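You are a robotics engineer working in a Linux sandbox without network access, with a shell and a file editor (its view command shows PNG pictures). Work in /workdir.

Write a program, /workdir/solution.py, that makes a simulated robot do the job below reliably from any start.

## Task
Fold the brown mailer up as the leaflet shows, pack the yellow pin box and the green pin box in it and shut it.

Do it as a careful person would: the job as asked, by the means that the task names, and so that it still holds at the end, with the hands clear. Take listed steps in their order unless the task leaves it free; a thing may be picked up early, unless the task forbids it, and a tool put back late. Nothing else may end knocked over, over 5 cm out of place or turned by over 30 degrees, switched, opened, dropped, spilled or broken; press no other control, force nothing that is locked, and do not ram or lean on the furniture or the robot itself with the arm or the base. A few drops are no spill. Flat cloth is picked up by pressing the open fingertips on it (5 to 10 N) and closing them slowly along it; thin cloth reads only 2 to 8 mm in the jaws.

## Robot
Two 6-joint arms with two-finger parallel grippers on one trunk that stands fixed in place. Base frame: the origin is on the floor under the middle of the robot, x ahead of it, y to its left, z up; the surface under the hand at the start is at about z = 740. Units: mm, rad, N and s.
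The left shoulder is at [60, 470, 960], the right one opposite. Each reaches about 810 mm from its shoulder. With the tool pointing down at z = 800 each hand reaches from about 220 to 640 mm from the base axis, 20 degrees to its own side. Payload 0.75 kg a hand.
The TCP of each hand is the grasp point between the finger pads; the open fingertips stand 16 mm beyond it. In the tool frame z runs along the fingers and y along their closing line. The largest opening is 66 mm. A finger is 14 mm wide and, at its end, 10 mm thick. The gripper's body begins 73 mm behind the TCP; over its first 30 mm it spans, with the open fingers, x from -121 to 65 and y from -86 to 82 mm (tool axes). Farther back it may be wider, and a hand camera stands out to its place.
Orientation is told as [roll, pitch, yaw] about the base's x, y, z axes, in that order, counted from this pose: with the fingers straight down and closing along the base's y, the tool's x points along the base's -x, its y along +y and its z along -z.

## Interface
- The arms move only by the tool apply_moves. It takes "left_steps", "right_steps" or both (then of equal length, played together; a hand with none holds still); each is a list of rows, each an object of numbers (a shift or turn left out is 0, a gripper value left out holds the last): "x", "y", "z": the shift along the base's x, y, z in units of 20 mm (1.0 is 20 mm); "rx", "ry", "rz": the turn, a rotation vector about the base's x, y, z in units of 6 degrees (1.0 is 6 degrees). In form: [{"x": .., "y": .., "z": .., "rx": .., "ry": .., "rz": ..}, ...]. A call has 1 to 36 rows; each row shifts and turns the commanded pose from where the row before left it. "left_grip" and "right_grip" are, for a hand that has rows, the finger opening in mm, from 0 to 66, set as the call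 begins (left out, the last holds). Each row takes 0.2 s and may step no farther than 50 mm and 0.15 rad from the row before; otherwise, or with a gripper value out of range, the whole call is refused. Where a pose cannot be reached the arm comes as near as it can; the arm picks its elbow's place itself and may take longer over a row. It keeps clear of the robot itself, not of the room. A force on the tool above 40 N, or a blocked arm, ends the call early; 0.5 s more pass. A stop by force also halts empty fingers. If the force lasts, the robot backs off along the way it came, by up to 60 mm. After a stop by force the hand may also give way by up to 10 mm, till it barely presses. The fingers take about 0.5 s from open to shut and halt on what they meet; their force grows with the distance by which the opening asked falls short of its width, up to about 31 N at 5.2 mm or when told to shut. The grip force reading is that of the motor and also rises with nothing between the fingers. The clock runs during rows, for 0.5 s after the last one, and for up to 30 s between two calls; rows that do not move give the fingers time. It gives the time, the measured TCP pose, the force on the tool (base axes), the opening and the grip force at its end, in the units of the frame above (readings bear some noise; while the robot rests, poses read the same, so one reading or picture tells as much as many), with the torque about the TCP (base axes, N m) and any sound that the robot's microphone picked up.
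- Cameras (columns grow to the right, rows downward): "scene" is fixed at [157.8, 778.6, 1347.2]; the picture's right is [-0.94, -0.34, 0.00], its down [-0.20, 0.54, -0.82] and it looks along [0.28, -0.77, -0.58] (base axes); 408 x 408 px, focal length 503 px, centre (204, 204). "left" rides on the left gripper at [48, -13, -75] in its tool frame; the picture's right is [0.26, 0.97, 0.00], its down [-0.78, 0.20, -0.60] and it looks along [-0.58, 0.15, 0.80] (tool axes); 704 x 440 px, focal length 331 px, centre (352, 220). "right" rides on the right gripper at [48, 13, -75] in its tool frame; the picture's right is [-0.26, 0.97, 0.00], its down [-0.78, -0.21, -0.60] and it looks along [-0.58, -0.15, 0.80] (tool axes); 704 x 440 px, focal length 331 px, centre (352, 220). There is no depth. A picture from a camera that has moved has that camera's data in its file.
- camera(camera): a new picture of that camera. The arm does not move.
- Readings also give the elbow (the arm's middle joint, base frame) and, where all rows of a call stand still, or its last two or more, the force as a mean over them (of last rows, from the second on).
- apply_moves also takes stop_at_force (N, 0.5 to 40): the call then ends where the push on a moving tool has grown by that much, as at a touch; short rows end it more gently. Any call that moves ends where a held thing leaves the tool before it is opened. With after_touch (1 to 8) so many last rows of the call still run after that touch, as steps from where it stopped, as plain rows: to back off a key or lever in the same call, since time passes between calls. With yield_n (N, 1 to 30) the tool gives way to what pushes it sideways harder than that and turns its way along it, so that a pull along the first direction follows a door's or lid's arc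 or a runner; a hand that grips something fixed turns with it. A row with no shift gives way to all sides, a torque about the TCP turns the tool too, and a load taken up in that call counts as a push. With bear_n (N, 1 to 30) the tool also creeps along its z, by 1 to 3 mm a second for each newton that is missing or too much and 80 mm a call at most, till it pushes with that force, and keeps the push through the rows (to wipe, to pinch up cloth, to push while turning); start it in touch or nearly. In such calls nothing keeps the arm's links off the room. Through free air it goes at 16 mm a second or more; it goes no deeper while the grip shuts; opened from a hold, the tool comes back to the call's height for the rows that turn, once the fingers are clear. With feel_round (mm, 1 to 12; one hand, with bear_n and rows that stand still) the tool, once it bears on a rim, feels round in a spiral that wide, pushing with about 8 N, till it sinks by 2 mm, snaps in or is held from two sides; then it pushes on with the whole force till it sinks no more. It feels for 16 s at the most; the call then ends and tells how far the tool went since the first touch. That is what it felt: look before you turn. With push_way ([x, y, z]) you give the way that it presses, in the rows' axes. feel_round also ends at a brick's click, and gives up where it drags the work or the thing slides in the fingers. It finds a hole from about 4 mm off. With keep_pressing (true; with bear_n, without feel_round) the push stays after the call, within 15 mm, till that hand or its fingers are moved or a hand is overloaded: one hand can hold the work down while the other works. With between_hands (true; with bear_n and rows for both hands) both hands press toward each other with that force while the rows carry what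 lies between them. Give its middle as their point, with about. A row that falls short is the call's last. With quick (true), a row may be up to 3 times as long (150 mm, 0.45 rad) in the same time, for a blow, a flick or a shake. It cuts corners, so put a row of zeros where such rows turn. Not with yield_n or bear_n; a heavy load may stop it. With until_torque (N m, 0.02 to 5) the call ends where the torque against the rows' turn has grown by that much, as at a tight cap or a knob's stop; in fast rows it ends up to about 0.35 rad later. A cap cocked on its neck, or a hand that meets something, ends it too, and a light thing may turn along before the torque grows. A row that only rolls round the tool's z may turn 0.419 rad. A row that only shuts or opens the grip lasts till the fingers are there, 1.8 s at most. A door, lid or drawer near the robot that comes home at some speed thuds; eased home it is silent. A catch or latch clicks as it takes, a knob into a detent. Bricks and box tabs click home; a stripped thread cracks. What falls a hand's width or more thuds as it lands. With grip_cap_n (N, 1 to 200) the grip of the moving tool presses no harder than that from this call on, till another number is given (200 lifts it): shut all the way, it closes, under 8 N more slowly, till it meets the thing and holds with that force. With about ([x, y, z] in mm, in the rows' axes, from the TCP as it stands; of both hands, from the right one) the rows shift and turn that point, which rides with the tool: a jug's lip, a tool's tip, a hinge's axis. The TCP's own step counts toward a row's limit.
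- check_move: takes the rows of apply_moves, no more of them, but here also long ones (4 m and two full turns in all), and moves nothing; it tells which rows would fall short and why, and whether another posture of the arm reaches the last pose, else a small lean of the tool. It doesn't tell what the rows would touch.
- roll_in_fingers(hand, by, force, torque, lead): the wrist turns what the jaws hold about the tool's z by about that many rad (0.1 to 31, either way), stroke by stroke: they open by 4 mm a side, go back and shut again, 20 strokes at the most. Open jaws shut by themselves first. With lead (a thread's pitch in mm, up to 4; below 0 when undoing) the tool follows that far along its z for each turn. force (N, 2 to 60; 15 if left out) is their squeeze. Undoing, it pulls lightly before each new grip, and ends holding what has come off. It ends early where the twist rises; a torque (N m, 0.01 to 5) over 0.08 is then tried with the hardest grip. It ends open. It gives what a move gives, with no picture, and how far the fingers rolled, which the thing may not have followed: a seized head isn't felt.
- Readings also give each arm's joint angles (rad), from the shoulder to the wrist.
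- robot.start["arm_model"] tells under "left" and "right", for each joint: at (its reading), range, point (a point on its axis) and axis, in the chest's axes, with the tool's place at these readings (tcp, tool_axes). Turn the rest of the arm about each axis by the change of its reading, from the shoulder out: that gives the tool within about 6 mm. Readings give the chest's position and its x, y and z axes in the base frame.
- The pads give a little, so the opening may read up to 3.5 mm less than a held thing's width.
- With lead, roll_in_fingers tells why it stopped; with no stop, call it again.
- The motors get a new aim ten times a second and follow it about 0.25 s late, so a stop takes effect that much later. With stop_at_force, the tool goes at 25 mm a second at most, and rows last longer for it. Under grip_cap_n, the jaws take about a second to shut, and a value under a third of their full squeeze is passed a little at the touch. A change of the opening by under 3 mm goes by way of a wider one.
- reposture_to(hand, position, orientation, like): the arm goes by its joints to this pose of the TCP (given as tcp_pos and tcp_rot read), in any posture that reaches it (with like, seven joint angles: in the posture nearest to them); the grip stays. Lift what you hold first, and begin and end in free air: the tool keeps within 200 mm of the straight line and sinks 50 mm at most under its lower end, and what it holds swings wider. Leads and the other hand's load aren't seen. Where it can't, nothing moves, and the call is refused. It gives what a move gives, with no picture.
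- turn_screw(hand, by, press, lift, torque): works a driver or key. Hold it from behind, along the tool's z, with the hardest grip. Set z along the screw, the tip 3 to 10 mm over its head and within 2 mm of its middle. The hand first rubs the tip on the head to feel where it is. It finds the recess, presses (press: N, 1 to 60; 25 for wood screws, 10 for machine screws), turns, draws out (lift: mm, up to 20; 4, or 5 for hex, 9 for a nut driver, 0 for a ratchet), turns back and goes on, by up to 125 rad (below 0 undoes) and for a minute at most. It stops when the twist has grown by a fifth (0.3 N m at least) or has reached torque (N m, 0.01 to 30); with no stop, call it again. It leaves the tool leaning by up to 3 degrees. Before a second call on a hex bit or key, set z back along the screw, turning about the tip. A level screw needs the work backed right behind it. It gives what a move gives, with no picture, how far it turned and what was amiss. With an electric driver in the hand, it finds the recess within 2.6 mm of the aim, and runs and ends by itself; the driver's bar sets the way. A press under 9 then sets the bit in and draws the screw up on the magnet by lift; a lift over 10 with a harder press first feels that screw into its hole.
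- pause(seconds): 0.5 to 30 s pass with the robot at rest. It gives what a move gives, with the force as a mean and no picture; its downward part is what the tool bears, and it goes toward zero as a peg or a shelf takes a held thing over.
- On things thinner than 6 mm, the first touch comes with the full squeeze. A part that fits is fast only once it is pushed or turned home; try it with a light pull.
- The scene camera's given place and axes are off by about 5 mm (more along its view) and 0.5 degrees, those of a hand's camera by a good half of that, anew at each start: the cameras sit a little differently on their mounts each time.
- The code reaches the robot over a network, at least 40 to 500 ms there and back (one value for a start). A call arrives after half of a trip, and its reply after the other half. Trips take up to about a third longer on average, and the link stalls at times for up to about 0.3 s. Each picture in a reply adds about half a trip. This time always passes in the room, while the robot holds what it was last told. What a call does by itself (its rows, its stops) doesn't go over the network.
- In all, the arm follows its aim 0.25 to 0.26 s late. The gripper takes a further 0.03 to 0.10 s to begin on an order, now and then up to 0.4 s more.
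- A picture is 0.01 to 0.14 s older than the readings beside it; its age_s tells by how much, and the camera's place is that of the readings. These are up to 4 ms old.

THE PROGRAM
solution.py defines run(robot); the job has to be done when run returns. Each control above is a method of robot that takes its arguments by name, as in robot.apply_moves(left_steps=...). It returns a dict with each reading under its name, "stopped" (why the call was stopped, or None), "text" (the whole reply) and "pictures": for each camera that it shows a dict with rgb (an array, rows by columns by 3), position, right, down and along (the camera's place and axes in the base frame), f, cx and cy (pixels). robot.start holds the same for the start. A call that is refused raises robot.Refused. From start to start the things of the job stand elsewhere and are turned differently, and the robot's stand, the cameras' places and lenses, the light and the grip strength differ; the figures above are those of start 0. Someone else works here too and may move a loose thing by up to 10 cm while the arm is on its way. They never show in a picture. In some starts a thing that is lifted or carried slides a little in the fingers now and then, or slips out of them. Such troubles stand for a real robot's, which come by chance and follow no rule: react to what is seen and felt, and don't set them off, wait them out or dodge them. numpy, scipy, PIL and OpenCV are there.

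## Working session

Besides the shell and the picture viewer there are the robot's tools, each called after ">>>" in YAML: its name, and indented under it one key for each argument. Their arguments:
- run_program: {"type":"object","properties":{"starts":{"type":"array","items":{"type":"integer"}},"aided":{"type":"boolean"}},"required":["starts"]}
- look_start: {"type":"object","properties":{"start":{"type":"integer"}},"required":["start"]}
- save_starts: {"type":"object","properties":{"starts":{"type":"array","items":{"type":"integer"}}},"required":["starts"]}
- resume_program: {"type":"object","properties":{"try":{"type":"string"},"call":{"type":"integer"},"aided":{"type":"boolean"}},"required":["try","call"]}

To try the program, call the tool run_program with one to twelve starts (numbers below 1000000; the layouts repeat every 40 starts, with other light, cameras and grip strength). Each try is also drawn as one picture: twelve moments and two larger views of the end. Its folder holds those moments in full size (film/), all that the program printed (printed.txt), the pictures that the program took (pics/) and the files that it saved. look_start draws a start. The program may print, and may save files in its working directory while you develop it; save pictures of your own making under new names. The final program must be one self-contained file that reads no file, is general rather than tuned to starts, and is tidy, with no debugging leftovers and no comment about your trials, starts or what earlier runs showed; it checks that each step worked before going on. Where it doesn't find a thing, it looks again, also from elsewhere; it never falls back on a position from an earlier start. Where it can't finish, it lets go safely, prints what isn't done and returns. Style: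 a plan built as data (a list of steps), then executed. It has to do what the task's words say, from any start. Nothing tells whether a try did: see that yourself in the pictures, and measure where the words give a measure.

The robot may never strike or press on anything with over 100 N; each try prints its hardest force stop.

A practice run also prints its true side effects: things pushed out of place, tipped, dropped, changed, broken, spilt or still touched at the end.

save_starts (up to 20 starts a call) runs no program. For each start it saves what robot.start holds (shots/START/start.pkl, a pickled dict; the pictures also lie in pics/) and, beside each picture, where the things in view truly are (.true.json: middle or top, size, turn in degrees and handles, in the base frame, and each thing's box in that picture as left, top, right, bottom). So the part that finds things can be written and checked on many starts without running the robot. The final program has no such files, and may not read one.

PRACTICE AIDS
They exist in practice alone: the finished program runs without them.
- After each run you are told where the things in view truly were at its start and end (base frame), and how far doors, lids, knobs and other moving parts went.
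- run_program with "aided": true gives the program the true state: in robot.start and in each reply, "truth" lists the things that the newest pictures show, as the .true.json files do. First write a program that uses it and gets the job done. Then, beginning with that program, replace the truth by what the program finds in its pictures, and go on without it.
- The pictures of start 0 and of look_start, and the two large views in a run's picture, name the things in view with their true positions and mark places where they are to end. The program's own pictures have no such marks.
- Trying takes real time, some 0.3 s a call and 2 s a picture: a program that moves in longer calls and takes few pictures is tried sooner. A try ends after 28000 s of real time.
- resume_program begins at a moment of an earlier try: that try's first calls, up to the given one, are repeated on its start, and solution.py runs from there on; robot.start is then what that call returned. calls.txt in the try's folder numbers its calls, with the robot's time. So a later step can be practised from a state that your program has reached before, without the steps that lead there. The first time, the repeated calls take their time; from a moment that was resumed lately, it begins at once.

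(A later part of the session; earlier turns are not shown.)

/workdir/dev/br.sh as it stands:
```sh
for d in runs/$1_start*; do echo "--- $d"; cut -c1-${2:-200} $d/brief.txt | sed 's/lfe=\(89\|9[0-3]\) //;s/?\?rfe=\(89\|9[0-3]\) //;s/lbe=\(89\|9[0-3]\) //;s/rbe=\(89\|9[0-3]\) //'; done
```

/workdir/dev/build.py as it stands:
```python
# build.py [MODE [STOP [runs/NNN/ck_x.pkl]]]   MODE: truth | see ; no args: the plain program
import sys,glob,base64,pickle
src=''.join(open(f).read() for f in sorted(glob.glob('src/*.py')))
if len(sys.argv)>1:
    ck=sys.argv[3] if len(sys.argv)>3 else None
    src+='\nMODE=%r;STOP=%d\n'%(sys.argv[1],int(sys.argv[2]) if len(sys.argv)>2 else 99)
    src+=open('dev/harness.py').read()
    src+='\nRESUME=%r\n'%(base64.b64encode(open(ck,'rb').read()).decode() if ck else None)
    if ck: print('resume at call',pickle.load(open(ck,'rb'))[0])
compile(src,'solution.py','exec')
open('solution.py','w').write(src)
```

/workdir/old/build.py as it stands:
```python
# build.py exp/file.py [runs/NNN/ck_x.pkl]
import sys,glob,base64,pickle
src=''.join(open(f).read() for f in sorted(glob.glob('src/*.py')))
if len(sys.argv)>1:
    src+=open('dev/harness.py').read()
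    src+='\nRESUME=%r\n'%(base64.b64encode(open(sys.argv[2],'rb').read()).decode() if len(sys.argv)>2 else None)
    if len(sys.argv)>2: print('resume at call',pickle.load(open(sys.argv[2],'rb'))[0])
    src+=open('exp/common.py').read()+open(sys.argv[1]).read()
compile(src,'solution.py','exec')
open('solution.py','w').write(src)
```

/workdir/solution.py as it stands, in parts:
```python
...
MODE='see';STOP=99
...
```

>>> run_program:
  starts: [241,242,244,245,246,247,248,249,250,252]
  aided: true

```text
start 241: the program ran to its end; ended at 794 s after 399 calls; force stops 0; side effects: none; picture: runs/081_start241/film.png
truly, at the start (base frame, mm): brown mailer middle [317.0, -20.0, 741.0], turned -116.0 degrees; yellow pin box middle [271.0, 232.0, 748.0], turned 172.0 degrees; brown mailer inside top [321.0, -22.0, 743.0], turned -116.0 degrees; green pin box middle [450.0, -363.0, 748.0], turned 158.0 degrees; brown mailer left front ear middle [296.0, 115.0, 741.0], turned to -0.0 degrees (shut 90.0, open 0.0); brown mailer left outer wall middle [370.0, 89.0, 741.0], turned to -0.0 degrees (shut 90.0, open 0.0); brown mailer left wall top middle [383.0, 117.0, 741.0], turned to -0.0 degrees (shut 90.0, open 0.0); brown mailer left inner wall middle [396.0, 144.0, 741.0], turned to -0.0 degrees (shut 90.0, open 0.0); brown mailer left back ear middle [436.0, 47.0, 741.0], turned to 0.0 degrees (shut 90.0, open 0.0); brown mailer front wall middle [246.0, 14.0, 741.0], turned to 0.0 degrees (shut 90.0, open 0.0); brown mailer right back ear middle [338.0, -155.0, 741.0], turned to 0.0 degrees (shut 90.0, open 0.0); brown mailer back wall middle [388.0, -54.0, 741.0], turned to -0.0 degrees (shut 90.0, open 0.0); brown mailer right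 wall top middle [251.0, -157.0, 741.0], turned to -0.0 degrees (shut 90.0, open 0.0); brown mailer right outer wall middle [264.0, -129.0, 741.0], turned to -0.0 degrees (shut 90.0, open 0.0); brown mailer right inner wall middle [238.0, -183.0, 741.0], turned to -0.0 degrees (shut 90.0, open 0.0); brown mailer right lid wing middle [414.0, -180.0, 741.0], turned to 0.0 degrees (shut 90.0, open 0.0)
truly, at the end (base frame, mm): brown mailer middle [351.0, -29.0, 741.0], turned -87.0 degrees; brown mailer right wall top middle [356.0, -119.0, 797.0], turned to 79.8 degrees (shut 90.0, open 0.0); brown mailer left wall top middle [346.0, 61.0, 797.0], turned to 79.5 degrees (shut 90.0, open 0.0); brown mailer right outer wall middle [356.0, -123.0, 769.0], turned to 89.6 degrees (shut 90.0, open 0.0); brown mailer right inner wall middle [356.0, -116.0, 771.0], turned to 99.3 degrees (shut 90.0, open 0.0); brown mailer left outer wall middle [346.0, 64.0, 769.0], turned to 89.6 degrees (shut 90.0, open 0.0); brown mailer left inner wall middle [346.0, 57.0, 771.0], turned to 99.6 degrees (shut 90.0, open 0.0); brown mailer lid middle [351.0, -29.0, 794.0], turned to 91.2 degrees (shut 90.0, open 0.0); brown mailer front wall middle [299.0, -32.0, 769.0], turned to 89.0 degrees (shut 90.0, open 0.0); brown mailer back wall middle [402.0, -26.0, 769.0], turned to 91.4 degrees (shut 90.0, open 0.0); leaflet middle [708.0, -21.0, 873.0], turned -89.0 degrees
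truly, parts that move: brown mailer left front ear turns from 90 (shut) to 0 (open) degrees: -0 at the start, -65.5 to 172 on the way, 89.4 at the end; brown mailer left outer wall turns from 90 (shut) to 0 (open) degrees: -0 at the start, -0.1 to 90.5 on the way, 89.6 at the end; brown mailer left wall top turns from 90 (shut) to 0 (open) degrees: -0 at the start, -0 to 99.3 on the way, 79.5 at the end; brown mailer left inner wall turns from 90 (shut) to 0 (open) degrees: -0 at the start, -0 to 114.3 on the way, 99.6 at the end; brown mailer left back ear turns from 90 (shut) to 0 (open) degrees: 0 at the start, -40.6 to 172 on the way, 89.5 at the end; brown mailer front wall turns from 90 (shut) to 0 (open) degrees: 0 at the start, 0 to 153.7 on the way, 89 at the end; brown mailer right back ear turns from 90 (shut) to 0 (open) degrees: 0 at the start, -36.4 to 172 on the way, 89.5 at the end; brown mailer back wall turns from 90 (shut) to 0 (open) degrees: -0 at the start, -0 to 149.8 on the way, 91.4 at the end
DONE

start 242: the program ran to its end; ended at 703 s after 407 calls; force stops 0; side effects: none; picture: runs/081_start242/film.png
truly, at the start (base frame, mm): brown mailer middle [278.0, 32.0, 741.0], turned -95.0 degrees; yellow pin box middle [440.0, 270.0, 748.0], turned 31.0 degrees; green pin box middle [338.0, -288.0, 748.0], turned 113.0 degrees; brown mailer right back ear middle [345.0, -86.0, 741.0], turned to 0.0 degrees (shut 90.0, open 0.0); brown mailer right outer wall middle [267.0, -88.0, 741.0], turned to -0.0 degrees (shut 90.0, open 0.0); brown mailer right inner wall middle [262.0, -149.0, 741.0], turned to -0.0 degrees (shut 90.0, open 0.0); brown mailer right lid wing middle [425.0, -83.0, 741.0], turned to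 0.0 degrees (shut 90.0, open 0.0); brown mailer left back ear middle [365.0, 137.0, 741.0], turned to 0.0 degrees (shut 90.0, open 0.0); brown mailer left outer wall middle [289.0, 153.0, 741.0], turned to -0.0 degrees (shut 90.0, open 0.0); brown mailer left wall top middle [292.0, 184.0, 741.0], turned to -0.0 degrees (shut 90.0, open 0.0); brown mailer left inner wall middle [294.0, 214.0, 741.0], turned to -0.0 degrees (shut 90.0, open 0.0); brown mailer back wall middle [357.0, 25.0, 741.0], turned to -0.0 degrees (shut 90.0, open 0.0); brown mailer left front ear middle [211.0, 151.0, 741.0], turned to -0.0 degrees (shut 90.0, open 0.0); brown mailer left lid wing middle [443.0, 120.0, 741.0], turned to 0.0 degrees (shut 90.0, open 0.0); brown mailer lid middle [434.0, 18.0, 741.0], turned to -0.0 degrees (shut 90.0, open 0.0); brown mailer front wall middle [200.0, 39.0, 741.0], turned to 0.0 degrees (shut 90.0, open 0.0)
truly, at the end (base frame, mm): brown mailer middle [347.0, -19.0, 741.0], turned -87.0 degrees; brown mailer right wall top middle [351.0, -109.0, 797.0], turned to 79.8 degrees (shut 90.0, open 0.0); brown mailer left wall top middle [342.0, 71.0, 797.0], turned to 79.5 degrees (shut 90.0, open 0.0); brown mailer right outer wall middle [351.0, -113.0, 769.0], turned to 89.6 degrees (shut 90.0, open 0.0); brown mailer right inner wall middle [351.0, -106.0, 771.0], turned to 99.3 degrees (shut 90.0, open 0.0); brown mailer left outer wall middle [342.0, 74.0, 769.0], turned to 89.6 degrees (shut 90.0, open 0.0); brown mailer left inner wall middle [343.0, 67.0, 771.0], turned to 99.7 degrees (shut 90.0, open 0.0); brown mailer lid middle [347.0, -19.0, 794.0], turned to 91.2 degrees (shut 90.0, open 0.0); brown mailer front wall middle [295.0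, -22.0, 769.0], turned to 89.0 degrees (shut 90.0, open 0.0); brown mailer tuck flap middle [298.0, -22.0, 768.0], turned to 88.3 degrees (shut 90.0, open 0.0); brown mailer back wall middle [398.0, -17.0, 769.0], turned to 91.4 degrees (shut 90.0, open 0.0); leaflet middle [707.0, 86.0, 873.0], turned -89.0 degrees
truly, parts that move: brown mailer right back ear turns from 90 (shut) to 0 (open) degrees: 0 at the start, -29 to 172 on the way, 89.5 at the end; brown mailer right outer wall turns from 90 (shut) to 0 (open) degrees: -0 at the start, -0.1 to 90.5 on the way, 89.6 at the end; brown mailer right inner wall turns from 90 (shut) to 0 (open) degrees: -0 at the start, -0 to 112.9 on the way, 99.3 at the end; brown mailer right lid wing turns from 90 (shut) to 0 (open) degrees: 0 at the start, -30.5 to 172 on the way, 99.3 at the end; brown mailer left back ear turns from 90 (shut) to 0 (open) degrees: 0 at the start, -32.5 to 172 on the way, 89.5 at the end; brown mailer left outer wall turns from 90 (shut) to 0 (open) degrees: -0 at the start, -0.1 to 90.5 on the way, 89.6 at the end; brown mailer left wall top turns from 90 (shut) to 0 (open) degrees: -0 at the start, -0 to 99.2 on the way, 79.5 at the end; brown mailer left inner wall turns from 90 (shut) to 0 (open) degrees: -0 at the start, -0 to 114.4 on the way, 99.7 at the end
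DONE

start 244: the program ran to its end; ended at 769 s after 428 calls; force stops 0; side effects: none; picture: runs/081_start244/film.png
truly, at the start (base frame, mm): brown mailer middle [374.0, -205.0, 741.0], turned -68.0 degrees; yellow pin box middle [328.0, 149.0, 748.0], turned -120.0 degrees; brown mailer inside top [378.0, -203.0, 743.0], turned -68.0 degrees; green pin box middle [532.0, -420.0, 748.0], turned -52.0 degrees; brown mailer left inner wall middle [305.0, -37.0, 741.0], turned to -0.0 degrees (shut 90.0, open 0.0); brown mailer left wall top middle [317.0, -64.0, 741.0], turned to -0.0 degrees (shut 90.0, open 0.0); brown mailer left outer wall middle [328.0, -93.0, 741.0], turned to -0.0 degrees (shut 90.0, open 0.0); brown mailer left front ear middle [260.0, -130.0, 741.0], turned to -0.0 degrees (shut 90.0, open 0.0); brown mailer left back ear middle [403.0, -72.0, 741.0], turned to 0.0 degrees (shut 90.0, open 0.0); brown mailer right front ear middle [345.0, -338.0, 741.0], turned to -0.0 degrees (shut 90.0, open 0.0); brown mailer right wall top middle [432.0, -346.0, 741.0], turned to -0.0 degrees (shut 90.0, open 0.0); brown mailer right outer wall middle [420.0, -317.0, 741.0], turned to -0.0 degrees (shut 90.0, open 0.0); brown mailer right inner wall middle [443.0, -373.0, 741.0], turned to -0.0 degrees (shut 90.0, open 0.0); brown mailer left lid wing middle [481.0, -51.0, 741.0], turned to 0.0 degrees (shut 90.0, open 0.0); brown mailer front wall middle [301.0, -235.0, 741.0], turned to 0.0 degrees (shut 90.0, open 0.0); brown mailer back wall middle [447.0, -175.0, 741.0], turned to -0.0 degrees (shut 90.0, open 0.0)
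truly, at the end (base frame, mm): brown mailer middle [346.0, -24.0, 741.0], turned -87.0 degrees; brown mailer left wall top middle [341.0, 66.0, 797.0], turned to 79.8 degrees (shut 90.0, open 0.0); brown mailer right wall top middle [350.0, -114.0, 797.0], turned to 80.6 degrees (shut 90.0, open 0.0); brown mailer left outer wall middle [341.0, 69.0, 769.0], turned to 89.6 degrees (shut 90.0, open 0.0); brown mailer right outer wall middle [351.0, -118.0, 769.0], turned to 89.6 degrees (shut 90.0, open 0.0); brown mailer left inner wall middle [341.0, 62.0, 771.0], turned to 99.4 degrees (shut 90.0, open 0.0); brown mailer right inner wall middle [350.0, -110.0, 771.0], turned to 98.6 degrees (shut 90.0, open 0.0); brown mailer lid middle [346.0, -24.0, 794.0], turned to 91.2 degrees (shut 90.0, open 0.0); brown mailer front wall middle [294.0, -27.0, 769.0], turned to 89.0 degrees (shut 90.0, open 0.0); brown mailer back wall middle [397.0, -22.0, 769.0], turned to 91.4 degrees (shut 90.0, open 0.0); leaflet middle [745.0, -134.0, 873.0], turned -85.0 degrees
truly, parts that move: brown mailer left inner wall turns from 90 (shut) to 0 (open) degrees: -0 at the start, -0 to 114.2 on the way, 99.4 at the end; brown mailer left wall top turns from 90 (shut) to 0 (open) degrees: -0 at the start, -0.3 to 99.1 on the way, 79.8 at the end; brown mailer left outer wall turns from 90 (shut) to 0 (open) degrees: -0 at the start, -0.1 to 90.5 on the way, 89.6 at the end; brown mailer left front ear turns from 90 (shut) to 0 (open) degrees: -0 at the start, -67.9 to 172 on the way, 89.4 at the end; brown mailer left back ear turns from 90 (shut) to 0 (open) degrees: 0 at the start, -28.8 to 172 on the way, 89.5 at the end; brown mailer right front ear turns from 90 (shut) to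 0 (open) degrees: -0 at the start, -60.1 to 172 on the way, 89.4 at the end; brown mailer right wall top turns from 90 (shut) to 0 (open) degrees: -0 at the start, -0.1 to 97.9 on the way, 80.6 at the end; brown mailer right outer wall turns from 90 (shut) to 0 (open) degrees: -0 at the start, -0.1 to 90.5 on the way, 89.6 at the end
DONE

start 245: the program ran to its end; ended at 737 s after 398 calls; force stops 0; side effects: none; picture: runs/081_start245/film.png
truly, at the start (base frame, mm): brown mailer middle [283.0, -135.0, 741.0], turned -68.0 degrees; yellow pin box middle [443.0, 101.0, 748.0], turned -19.0 degrees; brown mailer inside top [287.0, -134.0, 743.0], turned -68.0 degrees; green pin box middle [270.0, -427.0, 748.0], turned -149.0 degrees; brown mailer left back ear middle [313.0, -2.0, 741.0], turned to 0.0 degrees (shut 90.0, open 0.0); brown mailer left outer wall middle [238.0, -23.0, 741.0], turned to -0.0 degrees (shut 90.0, open 0.0); brown mailer left wall top middle [226.0, 6.0, 741.0], turned to -0.0 degrees (shut 90.0, open 0.0); brown mailer left inner wall middle [215.0, 33.0, 741.0], turned to -0.0 degrees (shut 90.0, open 0.0); brown mailer left lid wing middle [390.0, 19.0, 741.0], turned to 0.0 degrees (shut 90.0, open 0.0); brown mailer back wall middle [357.0, -105.0, 741.0], turned to -0.0 degrees (shut 90.0, open 0.0); brown mailer lid middle [428.0, -76.0, 741.0], turned to -0.0 degrees (shut 90.0, open 0.0); brown mailer front wall middle [210.0, -165.0, 741.0], turned to 0.0 degrees (shut 90.0, open 0.0); brown mailer tuck flap middle [496.0, -48.0, 741.0], turned to -0.0 degrees (shut 90.0, open 0.0); brown mailer right back ear middle [398.0, -210.0, 741.0], turned to 0.0 degrees (shut 90.0, open 0.0);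 brown mailer right lid wing middle [467.0, -170.0, 741.0], turned to 0.0 degrees (shut 90.0, open 0.0); brown mailer right outer wall middle [329.0, -247.0, 741.0], turned to -0.0 degrees (shut 90.0, open 0.0)
truly, at the end (base frame, mm): brown mailer middle [363.0, -17.0, 741.0], turned -86.0 degrees; brown mailer left wall top middle [358.0, 73.0, 797.0], turned to 80.3 degrees (shut 90.0, open 0.0); brown mailer right wall top middle [369.0, -107.0, 797.0], turned to 79.4 degrees (shut 90.0, open 0.0); brown mailer left outer wall middle [357.0, 77.0, 769.0], turned to 89.6 degrees (shut 90.0, open 0.0); brown mailer right outer wall middle [369.0, -110.0, 769.0], turned to 89.6 degrees (shut 90.0, open 0.0); brown mailer left inner wall middle [358.0, 69.0, 771.0], turned to 98.9 degrees (shut 90.0, open 0.0); brown mailer right inner wall middle [368.0, -103.0, 771.0], turned to 99.8 degrees (shut 90.0, open 0.0); brown mailer lid middle [363.0, -17.0, 795.0], turned to 90.1 degrees (shut 90.0, open 0.0); brown mailer tuck flap middle [314.0, -20.0, 770.0], turned to 89.4 degrees (shut 90.0, open 0.0); brown mailer front wall middle [311.0, -20.0, 769.0], turned to 89.0 degrees (shut 90.0, open 0.0); brown mailer back wall middle [414.0, -14.0, 769.0], turned to 91.4 degrees (shut 90.0, open 0.0); leaflet middle [702.0, -97.0, 873.0], turned -90.0 degrees
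truly, parts that move: brown mailer left back ear turns from 90 (shut) to 0 (open) degrees: 0 at the start, -39.9 to 172 on the way, 89.5 at the end; brown mailer left outer wall turns from 90 (shut) to 0 (open) degrees: -0 at the start, -0.1 to 90.6 on the way, 89.6 at the end; brown mailer left wall top turns from 90 (shut) to 0 (open) degrees: -0 at the start, -0 to 98.8 on the way, 80.3 at the end; brown mailer left inner wall turns from 90 (shut) to 0 (open) degrees: -0 at the start, -0 to 114.1 on the way, 98.9 at the end; brown mailer left lid wing turns from 90 (shut) to 0 (open) degrees: 0 at the start, -26 to 172 on the way, 100.1 at the end; brown mailer back wall turns from 90 (shut) to 0 (open) degrees: -0 at the start, -0 to 149.6 on the way, 91.4 at the end; brown mailer lid turns from 90 (shut) to 0 (open) degrees: -0 at the start, -22.3 to 90.1 on the way, 90.1 at the end; brown mailer front wall turns from 90 (shut) to 0 (open) degrees: 0 at the start, 0 to 147.3 on the way, 89 at the end
DONE

start 246: the program ran to its end; ended at 713 s after 420 calls; force stops 0; side effects: none; picture: runs/081_start246/film.png
truly, at the start (base frame, mm): brown mailer middle [356.0, 46.0, 741.0], turned -62.0 degrees; yellow pin box middle [253.0, 391.0, 748.0], turned 169.0 degrees; brown mailer inside top [360.0, 48.0, 743.0], turned -62.0 degrees; green pin box middle [404.0, -328.0, 748.0], turned 39.0 degrees; brown mailer left back ear middle [372.0, 181.0, 741.0], turned to 0.0 degrees (shut 90.0, open 0.0); brown mailer right front ear middle [341.0, -90.0, 741.0], turned to -0.0 degrees (shut 90.0, open 0.0); brown mailer left lid wing middle [447.0, 210.0, 741.0], turned to 0.0 degrees (shut 90.0, open 0.0); brown mailer left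 outer wall middle [299.0, 152.0, 741.0], turned to -0.0 degrees (shut 90.0, open 0.0); brown mailer left wall top middle [285.0, 180.0, 741.0], turned to -0.0 degrees (shut 90.0, open 0.0); brown mailer left inner wall middle [270.0, 206.0, 741.0], turned to -0.0 degrees (shut 90.0, open 0.0); brown mailer right outer wall middle [414.0, -61.0, 741.0], turned to -0.0 degrees (shut 90.0, open 0.0); brown mailer right wall top middle [428.0, -88.0, 741.0], turned to -0.0 degrees (shut 90.0, open 0.0); brown mailer right inner wall middle [442.0, -114.0, 741.0], turned to -0.0 degrees (shut 90.0, open 0.0); brown mailer back wall middle [426.0, 83.0, 741.0], turned to -0.0 degrees (shut 90.0, open 0.0); brown mailer front wall middle [287.0, 9.0, 741.0], turned to 0.0 degrees (shut 90.0, open 0.0); brown mailer lid middle [494.0, 120.0, 741.0], turned to -0.0 degrees (shut 90.0, open 0.0)
truly, at the end (base frame, mm): brown mailer middle [343.0, -24.0, 741.0], turned -90.0 degrees; brown mailer left wall top middle [343.0, 66.0, 797.0], turned to 80.0 degrees (shut 90.0, open 0.0); brown mailer right wall top middle [343.0, -114.0, 797.0], turned to 80.4 degrees (shut 90.0, open 0.0); brown mailer left outer wall middle [343.0, 69.0, 769.0], turned to 89.6 degrees (shut 90.0, open 0.0); brown mailer right outer wall middle [343.0, -118.0, 769.0], turned to 89.6 degrees (shut 90.0, open 0.0); brown mailer left inner wall middle [343.0, 62.0, 771.0], turned to 99.2 degrees (shut 90.0, open 0.0); brown mailer right inner wall middle [343.0, -110.0, 771.0], turned to 98.8 degrees (shut 90.0, open 0.0); brown mailer right lid wing middle [343.0, -102.0, 776.0], turned to 100.2 degrees (shut 90.0, open 0.0); brown mailer lid middle [343.0, -24.0, 795.0], turned to 90.0 degrees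 (shut 90.0, open 0.0); brown mailer front wall middle [291.0, -24.0, 769.0], turned to 89.0 degrees (shut 90.0, open 0.0); brown mailer back wall middle [394.0, -24.0, 769.0], turned to 91.4 degrees (shut 90.0, open 0.0); leaflet middle [705.0, 150.0, 873.0], turned -91.0 degrees
truly, parts that move: brown mailer left back ear turns from 90 (shut) to 0 (open) degrees: 0 at the start, -35.9 to 172 on the way, 89.5 at the end; brown mailer right front ear turns from 90 (shut) to 0 (open) degrees: -0 at the start, -21 to 172 on the way, 89.4 at the end; brown mailer left lid wing turns from 90 (shut) to 0 (open) degrees: 0 at the start, -15.1 to 172 on the way, 99.5 at the end; brown mailer left outer wall turns from 90 (shut) to 0 (open) degrees: -0 at the start, -0.1 to 90.5 on the way, 89.6 at the end; brown mailer left wall top turns from 90 (shut) to 0 (open) degrees: -0 at the start, -0.2 to 99.4 on the way, 80 at the end; brown mailer left inner wall turns from 90 (shut) to 0 (open) degrees: -0 at the start, -0 to 114.1 on the way, 99.2 at the end; brown mailer right outer wall turns from 90 (shut) to 0 (open) degrees: -0 at the start, -0.1 to 90.5 on the way, 89.6 at the end; brown mailer right wall top turns from 90 (shut) to 0 (open) degrees: -0 at the start, -0 to 99.2 on the way, 80.4 at the end
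DONE

start 247: the program ran to its end; ended at 675 s after 399 calls; force stops 0; side effects: none; picture: runs/081_start247/film.png
truly, at the start (base frame, mm): brown mailer middle [337.0, 56.0, 741.0], turned -102.0 degrees; yellow pin box middle [333.0, 425.0, 748.0], turned 28.0 degrees; brown mailer inside top [341.0, 55.0, 743.0], turned -102.0 degrees; green pin box middle [318.0, -219.0, 748.0], turned -9.0 degrees; brown mailer left inner wall middle [375.0, 234.0, 741.0], turned to -0.0 degrees (shut 90.0, open 0.0); brown mailer left wall top middle [369.0, 204.0, 741.0], turned to -0.0 degrees (shut 90.0, open 0.0); brown mailer right wall top middle [305.0, -92.0, 741.0], turned to -0.0 degrees (shut 90.0, open 0.0); brown mailer right outer wall middle [312.0, -62.0, 741.0], turned to -0.0 degrees (shut 90.0, open 0.0); brown mailer right inner wall middle [299.0, -122.0, 741.0], turned to -0.0 degrees (shut 90.0, open 0.0); brown mailer left outer wall middle [363.0, 174.0, 741.0], turned to -0.0 degrees (shut 90.0, open 0.0); brown mailer right back ear middle [389.0, -70.0, 741.0], turned to 0.0 degrees (shut 90.0, open 0.0); brown mailer left back ear middle [437.0, 149.0, 741.0], turned to 0.0 degrees (shut 90.0, open 0.0); brown mailer left front ear middle [285.0, 182.0, 741.0], turned to -0.0 degrees (shut 90.0, open 0.0); brown mailer right lid wing middle [469.0, -77.0, 741.0], turned to 0.0 degrees (shut 90.0, open 0.0); brown mailer back wall middle [415.0, 39.0, 741.0], turned to -0.0 degrees (shut 90.0, open 0.0); brown mailer left lid wing middle [512.0, 123.0, 741.0], turned to 0.0 degrees (shut 90.0, open 0.0)
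truly, at the end (base frame, mm): brown mailer middle [349.0, -14.0, 741.0], turned -88.0 degrees; brown mailer right wall top middle [353.0, -104.0, 797.0], turned to 79.0 degrees (shut 90.0, open 0.0); brown mailer left wall top middle [345.0, 76.0, 797.0], turned to 79.6 degrees (shut 90.0, open 0.0); brown mailer right outer wall middle [353.0, -107.0, 769.0], turned to 89.6 degrees (shut 90.0, open 0.0); brown mailer left outer wall middle [345.0, 80.0, 769.0], turned to 89.6 degrees (shut 90.0, open 0.0); brown mailer right inner wall middle [352.0, -100.0, 771.0], turned to 100.1 degrees (shut 90.0, open 0.0); brown mailer left inner wall middle [346.0, 73.0, 771.0], turned to 99.5 degrees (shut 90.0, open 0.0); brown mailer lid middle [349.0, -14.0, 795.0], turned to 90.0 degrees (shut 90.0, open 0.0); brown mailer tuck flap middle [300.0, -16.0, 770.0], turned to 89.6 degrees (shut 90.0, open 0.0); brown mailer front wall middle [297.0, -16.0, 769.0], turned to 89.0 degrees (shut 90.0, open 0.0); brown mailer back wall middle [400.0, -12.0, 769.0], turned to 91.4 degrees (shut 90.0, open 0.0); leaflet middle [701.0, 111.0, 873.0], turned -89.0 degrees
truly, parts that move: brown mailer left inner wall turns from 90 (shut) to 0 (open) degrees: -0 at the start, -0 to 114.5 on the way, 99.5 at the end; brown mailer left wall top turns from 90 (shut) to 0 (open) degrees: -0 at the start, -0 to 99.3 on the way, 79.6 at the end; brown mailer right wall top turns from 90 (shut) to 0 (open) degrees: -0 at the start, -0.1 to 99.2 on the way, 79 at the end; brown mailer right outer wall turns from 90 (shut) to 0 (open) degrees: -0 at the start, -0.1 to 90.5 on the way, 89.6 at the end; brown mailer right inner wall turns from 90 (shut) to 0 (open) degrees: -0 at the start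, -0 to 116.5 on the way, 100.1 at the end; brown mailer left outer wall turns from 90 (shut) to 0 (open) degrees: -0 at the start, -0.1 to 90.5 on the way, 89.6 at the end; brown mailer right back ear turns from 90 (shut) to 0 (open) degrees: 0 at the start, -38.9 to 172 on the way, 89.5 at the end; brown mailer left back ear turns from 90 (shut) to 0 (open) degrees: 0 at the start, -41.8 to 172 on the way, 89.5 at the end
DONE

start 248: the program ran to its end; ended at 758 s after 399 calls; force stops 0; side effects: none; picture: runs/081_start248/film.png
truly, at the start (base frame, mm): brown mailer middle [416.0, -185.0, 741.0], turned -130.0 degrees; yellow pin box middle [396.0, 114.0, 748.0], turned -3.0 degrees; brown mailer inside top [419.0, -187.0, 743.0], turned -130.0 degrees; green pin box middle [355.0, -481.0, 748.0], turned 41.0 degrees; brown mailer left front ear middle [429.0, -49.0, 741.0], turned to -0.0 degrees (shut 90.0, open 0.0); brown mailer front wall middle [356.0, -134.0, 741.0], turned to 0.0 degrees (shut 90.0, open 0.0); brown mailer left outer wall middle [494.0, -92.0, 741.0], turned to -0.0 degrees (shut 90.0, open 0.0); brown mailer left wall top middle [514.0, -68.0, 741.0], turned to -0.0 degrees (shut 90.0, open 0.0); brown mailer left inner wall middle [533.0, -45.0, 741.0], turned to -0.0 degrees (shut 90.0, open 0.0); brown mailer right lid wing middle [471.0, -364.0, 741.0], turned to 0.0 degrees (shut 90.0, open 0.0); brown mailer right back ear middle [404.0, -321.0, 741.0], turned to 0.0 degrees (shut 90.0, open 0.0); brown mailer right inner wall middle [300.0, -324.0, 741.0], turned to -0.0 degrees (shut 90.0, open 0.0); brown mailer right wall top middle [319.0, -301.0, 741.0], turned to -0.0 degrees (shut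 90.0, open 0.0); brown mailer right outer wall middle [339.0, -277.0, 741.0], turned to -0.0 degrees (shut 90.0, open 0.0); brown mailer right front ear middle [285.0, -221.0, 741.0], turned to -0.0 degrees (shut 90.0, open 0.0); brown mailer left back ear middle [548.0, -148.0, 741.0], turned to 0.0 degrees (shut 90.0, open 0.0)
truly, at the end (base frame, mm): brown mailer middle [346.0, -29.0, 741.0], turned -88.0 degrees; brown mailer right wall top middle [349.0, -119.0, 797.0], turned to 80.0 degrees (shut 90.0, open 0.0); brown mailer left wall top middle [342.0, 62.0, 797.0], turned to 79.7 degrees (shut 90.0, open 0.0); brown mailer right outer wall middle [349.0, -122.0, 769.0], turned to 89.6 degrees (shut 90.0, open 0.0); brown mailer right inner wall middle [349.0, -115.0, 771.0], turned to 99.2 degrees (shut 90.0, open 0.0); brown mailer left outer wall middle [342.0, 65.0, 769.0], turned to 89.6 degrees (shut 90.0, open 0.0); brown mailer left inner wall middle [342.0, 58.0, 771.0], turned to 99.5 degrees (shut 90.0, open 0.0); brown mailer lid middle [346.0, -29.0, 794.0], turned to 91.2 degrees (shut 90.0, open 0.0); brown mailer front wall middle [294.0, -30.0, 769.0], turned to 89.0 degrees (shut 90.0, open 0.0); brown mailer back wall middle [396.0, -27.0, 769.0], turned to 91.4 degrees (shut 90.0, open 0.0); leaflet middle [745.0, -94.0, 873.0], turned -88.0 degrees
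truly, parts that move: brown mailer left front ear turns from 90 (shut) to 0 (open) degrees: -0 at the start, -43.1 to 172 on the way, 89.4 at the end; brown mailer front wall turns from 90 (shut) to 0 (open) degrees: 0 at the start, 0 to 148.4 on the way, 89 at the end; brown mailer left outer wall turns from 90 (shut) to 0 (open) degrees: -0 at the start, -0.1 to 90.6 on the way, 89.6 at the end; brown mailer left wall top turns from 90 (shut) to 0 (open) degrees: -0 at the start, -0 to 99.2 on the way, 79.7 at the end; brown mailer left inner wall turns from 90 (shut) to 0 (open) degrees: -0 at the start, -0 to 113.6 on the way, 99.5 at the end; brown mailer right lid wing turns from 90 (shut) to 0 (open) degrees: 0 at the start, -31.7 to 172 on the way, 99.8 at the end; brown mailer right back ear turns from 90 (shut) to 0 (open) degrees: 0 at the start, -37.5 to 172 on the way, 89.5 at the end; brown mailer right inner wall turns from 90 (shut) to 0 (open) degrees: -0 at the start, -0 to 113.2 on the way, 99.2 at the end
DONE

start 249: the program ran to its end; ended at 714 s after 404 calls; force stops 0; side effects: none; picture: runs/081_start249/film.png
truly, at the start (base frame, mm): brown mailer middle [344.0, 20.0, 741.0], turned -123.0 degrees; yellow pin box middle [304.0, 280.0, 748.0], turned -94.0 degrees; brown mailer inside top [347.0, 18.0, 743.0], turned -123.0 degrees; green pin box middle [282.0, -373.0, 748.0], turned -61.0 degrees; brown mailer right back ear middle [347.0, -116.0, 741.0], turned to 0.0 degrees (shut 90.0, open 0.0); brown mailer right outer wall middle [278.0, -81.0, 741.0], turned to -0.0 degrees (shut 90.0, open 0.0); brown mailer right wall top middle [261.0, -107.0, 741.0], turned to -0.0 degrees (shut 90.0,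 open 0.0); brown mailer left front ear middle [341.0, 157.0, 741.0], turned to -0.0 degrees (shut 90.0, open 0.0); brown mailer right lid wing middle [420.0, -151.0, 741.0], turned to 0.0 degrees (shut 90.0, open 0.0); brown mailer right inner wall middle [244.0, -132.0, 741.0], turned to -0.0 degrees (shut 90.0, open 0.0); brown mailer left outer wall middle [410.0, 121.0, 741.0], turned to -0.0 degrees (shut 90.0, open 0.0); brown mailer front wall middle [278.0, 63.0, 741.0], turned to 0.0 degrees (shut 90.0, open 0.0); brown mailer back wall middle [410.0, -23.0, 741.0], turned to -0.0 degrees (shut 90.0, open 0.0); brown mailer left wall top middle [427.0, 147.0, 741.0], turned to -0.0 degrees (shut 90.0, open 0.0); brown mailer left inner wall middle [444.0, 172.0, 741.0], turned to -0.0 degrees (shut 90.0, open 0.0); brown mailer right front ear middle [218.0, -31.0, 741.0], turned to -0.0 degrees (shut 90.0, open 0.0)
truly, at the end (base frame, mm): brown mailer middle [358.0, -24.0, 741.0], turned -90.0 degrees; brown mailer right wall top middle [358.0, -114.0, 797.0], turned to 79.3 degrees (shut 90.0, open 0.0); brown mailer left wall top middle [358.0, 66.0, 797.0], turned to 79.4 degrees (shut 90.0, open 0.0); brown mailer right outer wall middle [358.0, -117.0, 769.0], turned to 89.6 degrees (shut 90.0, open 0.0); brown mailer right inner wall middle [358.0, -110.0, 771.0], turned to 99.8 degrees (shut 90.0, open 0.0); brown mailer left outer wall middle [358.0, 70.0, 769.0], turned to 89.6 degrees (shut 90.0, open 0.0); brown mailer left inner wall middle [358.0, 62.0, 771.0], turned to 99.8 degrees (shut 90.0, open 0.0); brown mailer lid middle [358.0, -24.0, 794.0], turned to 91.3 degrees (shut 90.0, open 0.0); brown mailer front wall middle [306.0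, -24.0, 769.0], turned to 89.0 degrees (shut 90.0, open 0.0); brown mailer back wall middle [409.0, -24.0, 769.0], turned to 91.4 degrees (shut 90.0, open 0.0); leaflet middle [703.0, -33.0, 873.0], turned -89.0 degrees
truly, parts that move: brown mailer right back ear turns from 90 (shut) to 0 (open) degrees: 0 at the start, -36.7 to 172 on the way, 89.5 at the end; brown mailer right outer wall turns from 90 (shut) to 0 (open) degrees: -0 at the start, -0.1 to 90.5 on the way, 89.6 at the end; brown mailer right wall top turns from 90 (shut) to 0 (open) degrees: -0 at the start, -0.1 to 99.3 on the way, 79.3 at the end; brown mailer left front ear turns from 90 (shut) to 0 (open) degrees: -0 at the start, -42.2 to 172 on the way, 89.4 at the end; brown mailer right lid wing turns from 90 (shut) to 0 (open) degrees: 0 at the start, -35.2 to 172 on the way, 99.7 at the end; brown mailer right inner wall turns from 90 (shut) to 0 (open) degrees: -0 at the start, -0 to 114.9 on the way, 99.8 at the end; brown mailer left outer wall turns from 90 (shut) to 0 (open) degrees: -0 at the start, -0.1 to 90.5 on the way, 89.6 at the end; brown mailer front wall turns from 90 (shut) to 0 (open) degrees: 0 at the start, 0 to 145.9 on the way, 89 at the end
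DONE

start 250: the program ran to its end; ended at 680 s after 382 calls; force stops 0; side effects: none; picture: runs/081_start250/film.png
truly, at the start (base frame, mm): brown mailer middle [302.0, 39.0, 741.0], turned -108.0 degrees; yellow pin box middle [318.0, 398.0, 748.0], turned 90.0 degrees; brown mailer inside top [306.0, 37.0, 743.0], turned -108.0 degrees; green pin box middle [367.0, -286.0, 748.0], turned -72.0 degrees; brown mailer right outer wall middle [264.0, -76.0, 741.0], turned to -0.0 degrees (shut 90.0, open 0.0); brown mailer right wall top middle [254.0, -106.0, 741.0], turned to -0.0 degrees (shut 90.0, open 0.0); brown mailer right back ear middle [340.0, -92.0, 741.0], turned to 0.0 degrees (shut 90.0, open 0.0); brown mailer right inner wall middle [245.0, -134.0, 741.0], turned to -0.0 degrees (shut 90.0, open 0.0); brown mailer left outer wall middle [340.0, 154.0, 741.0], turned to -0.0 degrees (shut 90.0, open 0.0); brown mailer left wall top middle [349.0, 183.0, 741.0], turned to -0.0 degrees (shut 90.0, open 0.0); brown mailer left front ear middle [263.0, 170.0, 741.0], turned to -0.0 degrees (shut 90.0, open 0.0); brown mailer left inner wall middle [359.0, 211.0, 741.0], turned to -0.0 degrees (shut 90.0, open 0.0); brown mailer back wall middle [377.0, 14.0, 741.0], turned to -0.0 degrees (shut 90.0, open 0.0); brown mailer right lid wing middle [419.0, -107.0, 741.0], turned to 0.0 degrees (shut 90.0, open 0.0); brown mailer left back ear middle [411.0, 121.0, 741.0], turned to 0.0 degrees (shut 90.0, open 0.0); brown mailer front wall middle [227.0, 63.0, 741.0], turned to 0.0 degrees (shut 90.0, open 0.0)
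truly, at the end (base frame, mm): brown mailer middle [358.0, -17.0, 741.0], turned -86.0 degrees; brown mailer left wall top middle [351.0, 73.0, 797.0], turned to 79.4 degrees (shut 90.0, open 0.0); brown mailer right wall top middle [365.0, -107.0, 797.0], turned to 79.4 degrees (shut 90.0, open 0.0); brown mailer left outer wall middle [351.0, 77.0, 769.0], turned to 89.6 degrees (shut 90.0, open 0.0); brown mailer right outer wall middle [365.0, -110.0, 769.0], turned to 89.6 degrees (shut 90.0, open 0.0); brown mailer left inner wall middle [352.0, 69.0, 771.0], turned to 99.8 degrees (shut 90.0, open 0.0); brown mailer right inner wall middle [365.0, -103.0, 771.0], turned to 99.7 degrees (shut 90.0, open 0.0); brown mailer lid middle [358.0, -17.0, 795.0], turned to 90.1 degrees (shut 90.0, open 0.0); brown mailer tuck flap middle [309.0, -20.0, 770.0], turned to 89.5 degrees (shut 90.0, open 0.0); brown mailer front wall middle [306.0, -21.0, 769.0], turned to 89.0 degrees (shut 90.0, open 0.0); brown mailer back wall middle [409.0, -13.0, 769.0], turned to 91.4 degrees (shut 90.0, open 0.0); leaflet middle [706.0, 122.0, 873.0], turned -89.0 degrees
truly, parts that move: brown mailer right outer wall turns from 90 (shut) to 0 (open) degrees: -0 at the start, -0.1 to 90.5 on the way, 89.6 at the end; brown mailer right wall top turns from 90 (shut) to 0 (open) degrees: -0 at the start, -0.1 to 99.3 on the way, 79.4 at the end; brown mailer right back ear turns from 90 (shut) to 0 (open) degrees: 0 at the start, -38.2 to 172 on the way, 89.5 at the end; brown mailer right inner wall turns from 90 (shut) to 0 (open) degrees: -0 at the start, -0.1 to 114.2 on the way, 99.7 at the end; brown mailer left outer wall turns from 90 (shut) to 0 (open) degrees: -0 at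 the start, -0.1 to 90.5 on the way, 89.6 at the end; brown mailer left wall top turns from 90 (shut) to 0 (open) degrees: -0 at the start, -0 to 98.9 on the way, 79.4 at the end; brown mailer left front ear turns from 90 (shut) to 0 (open) degrees: -0 at the start, -58.8 to 172 on the way, 89.4 at the end; brown mailer left inner wall turns from 90 (shut) to 0 (open) degrees: -0 at the start, -0 to 114.6 on the way, 99.8 at the end
DONE

start 252: the program ran to its end; ended at 729 s after 409 calls; force stops 0; side effects: none; picture: runs/081_start252/film.png
truly, at the start (base frame, mm): brown mailer middle [298.0, 23.0, 741.0], turned -116.0 degrees; yellow pin box middle [494.0, 183.0, 748.0], turned 72.0 degrees; brown mailer inside top [302.0, 21.0, 743.0], turned -116.0 degrees; green pin box middle [426.0, -358.0, 748.0], turned 72.0 degrees; brown mailer left outer wall middle [351.0, 132.0, 741.0], turned to -0.0 degrees (shut 90.0, open 0.0); brown mailer left wall top middle [364.0, 159.0, 741.0], turned to -0.0 degrees (shut 90.0, open 0.0); brown mailer left back ear middle [417.0, 90.0, 741.0], turned to 0.0 degrees (shut 90.0, open 0.0); brown mailer left front ear middle [277.0, 157.0, 741.0], turned to -0.0 degrees (shut 90.0, open 0.0); brown mailer left inner wall middle [377.0, 186.0, 741.0], turned to -0.0 degrees (shut 90.0, open 0.0); brown mailer back wall middle [370.0, -12.0, 741.0], turned to -0.0 degrees (shut 90.0, open 0.0); brown mailer front wall middle [227.0, 57.0, 741.0], turned to 0.0 degrees (shut 90.0, open 0.0); brown mailer left lid wing middle [484.0, 46.0, 741.0], turned to 0.0 degrees (shut 90.0, open 0.0); brown mailer right back ear middle [320.0, -112.0, 741.0], turned to 0.0 degrees (shut 90.0, open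 0.0); brown mailer lid middle [439.0, -45.0, 741.0], turned to -0.0 degrees (shut 90.0, open 0.0); brown mailer right lid wing middle [396.0, -137.0, 741.0], turned to 0.0 degrees (shut 90.0, open 0.0); brown mailer right outer wall middle [246.0, -86.0, 741.0], turned to -0.0 degrees (shut 90.0, open 0.0)
truly, at the end (base frame, mm): brown mailer middle [353.0, -15.0, 741.0], turned -88.0 degrees; brown mailer left wall top middle [349.0, 75.0, 797.0], turned to 79.4 degrees (shut 90.0, open 0.0); brown mailer right wall top middle [357.0, -105.0, 797.0], turned to 79.1 degrees (shut 90.0, open 0.0); brown mailer left outer wall middle [349.0, 78.0, 769.0], turned to 89.6 degrees (shut 90.0, open 0.0); brown mailer right outer wall middle [357.0, -109.0, 769.0], turned to 89.6 degrees (shut 90.0, open 0.0); brown mailer left inner wall middle [350.0, 71.0, 771.0], turned to 99.7 degrees (shut 90.0, open 0.0); brown mailer right inner wall middle [357.0, -102.0, 771.0], turned to 100.0 degrees (shut 90.0, open 0.0); brown mailer lid middle [354.0, -15.0, 794.0], turned to 91.3 degrees (shut 90.0, open 0.0); brown mailer front wall middle [301.0, -17.0, 769.0], turned to 89.0 degrees (shut 90.0, open 0.0); brown mailer back wall middle [404.0, -13.0, 769.0], turned to 91.4 degrees (shut 90.0, open 0.0); leaflet middle [713.0, 105.0, 873.0], turned -92.0 degrees
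truly, parts that move: brown mailer left outer wall turns from 90 (shut) to 0 (open) degrees: -0 at the start, -0.1 to 90.5 on the way, 89.6 at the end; brown mailer left wall top turns from 90 (shut) to 0 (open) degrees: -0 at the start, -0 to 99 on the way, 79.4 at the end; brown mailer left back ear turns from 90 (shut) to 0 (open) degrees: 0 at the start, -35.7 to 172 on the way, 89.5 at the end; brown mailer left front ear turns from 90 (shut) to 0 (open) degrees: -0 at the start, -42.2 to 172 on the way, 89.4 at the end; brown mailer left inner wall turns from 90 (shut) to 0 (open) degrees: -0 at the start, -0 to 115 on the way, 99.7 at the end; brown mailer back wall turns from 90 (shut) to 0 (open) degrees: -0 at the start, -0 to 148.7 on the way, 91.4 at the end; brown mailer front wall turns from 90 (shut) to 0 (open) degrees: 0 at the start, 0 to 150.1 on the way, 89 at the end; brown mailer left lid wing turns from 90 (shut) to 0 (open) degrees: 0 at the start, -30.9 to 172 on the way, 100.8 at the end
DONE
```

```bash
cd /workdir && bash dev/br.sh 081 200 | sed -E 's/\?//g;s/[lr][oti]=(7[89]|8[019]|9[089]|100) //g' | grep -v "^1[89] .* x1 F=89 B=91 L=\(8[5-9]\|9[01]\)"
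```

```text
--- runs/081_start241
--- runs/081_start242
--- runs/081_start244
#298 TROUBLE the yellow pin box has slipped out ['pack:1719', 'carry:1661'] F=90 B=90 lw=-5 M=(351,-19,741)/0/0
12 the yellow pin box #325 t588 x2 F=90 B=90 lw=-5 M=(351,-18,741)/0/0
--- runs/081_start245
--- runs/081_start246
18 tuck the lid in #410 t696 x1 F=90 B=91 L=79 T=99 lw=100 rw=100 M=(343,-24,741)/0/0
--- runs/081_start247
--- runs/081_start248
--- runs/081_start249
--- runs/081_start250
#281 yellow pin err (17,0) -1
--- runs/081_start252
#301 TROUBLE the green pin box has slipped out ['pack:1719', 'carry:1661'] F=90 B=90 lw=-5 M=(351,-16,741)/0/0
13  the green pin box #328 t583 x2 F=90 B=90 lw=-5 M=(350,-17,741)/0/0
```

```bash
cd /workdir && python dev/build.py && mkdir -p old/src_082 && cp src/*.py old/src_082/ && awk 'length>120{print FILENAME": "FNR}' solution.py; grep -c "harness\|truth\|MODE" solution.py; md5sum solution.py; sed -n '/^def get_clear/,/^# ---/p' solution.py
```

```text
0
937342ed161bdcdf3abaa8776f98bbee  solution.py
def get_clear(job):
    """Let go, and take both hands back along their fingers and out to their sides."""
    for hand, arm in job.arms.items():
        if job.lost and 40 < arm.opening < 52:      # a pin box is set down, not dropped
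            down = shifted(arm.pose, z=job.box[2, 3] + 6 - arm.pose[2, 3])
            with suppress(Trouble):
                job.hands.move({hand: down}, step=4, stop_at_force=15)
    job.hands.grip({hand: min(66, arm.opening + 24) for hand, arm in job.arms.items()}, grip_cap_n=200)
    for hand in HANDS if job.box is not None else ():
        now = job.where(hand)
        back = now @ frame(pos=(0, 0, -55))
        aside = shifted(back, y=SIDE[hand] * max(0, 190 - SIDE[hand] * back[1, 3]), z=max(0, 120 - back[2, 3]))
        for pose in (back, aside) if now[2, 3] < 110 or SIDE[hand] * now[1, 3] < 170 else ():
            with suppress(Trouble):
                job.move({hand: pose}, step=15)
        if not job.hands.reaches(hand, [job.lookout(hand)], 0):
            with suppress(Trouble):
                job.hands.swing(hand, job.lookout(hand))


# ------------------------------------------------------------------ the plan
```

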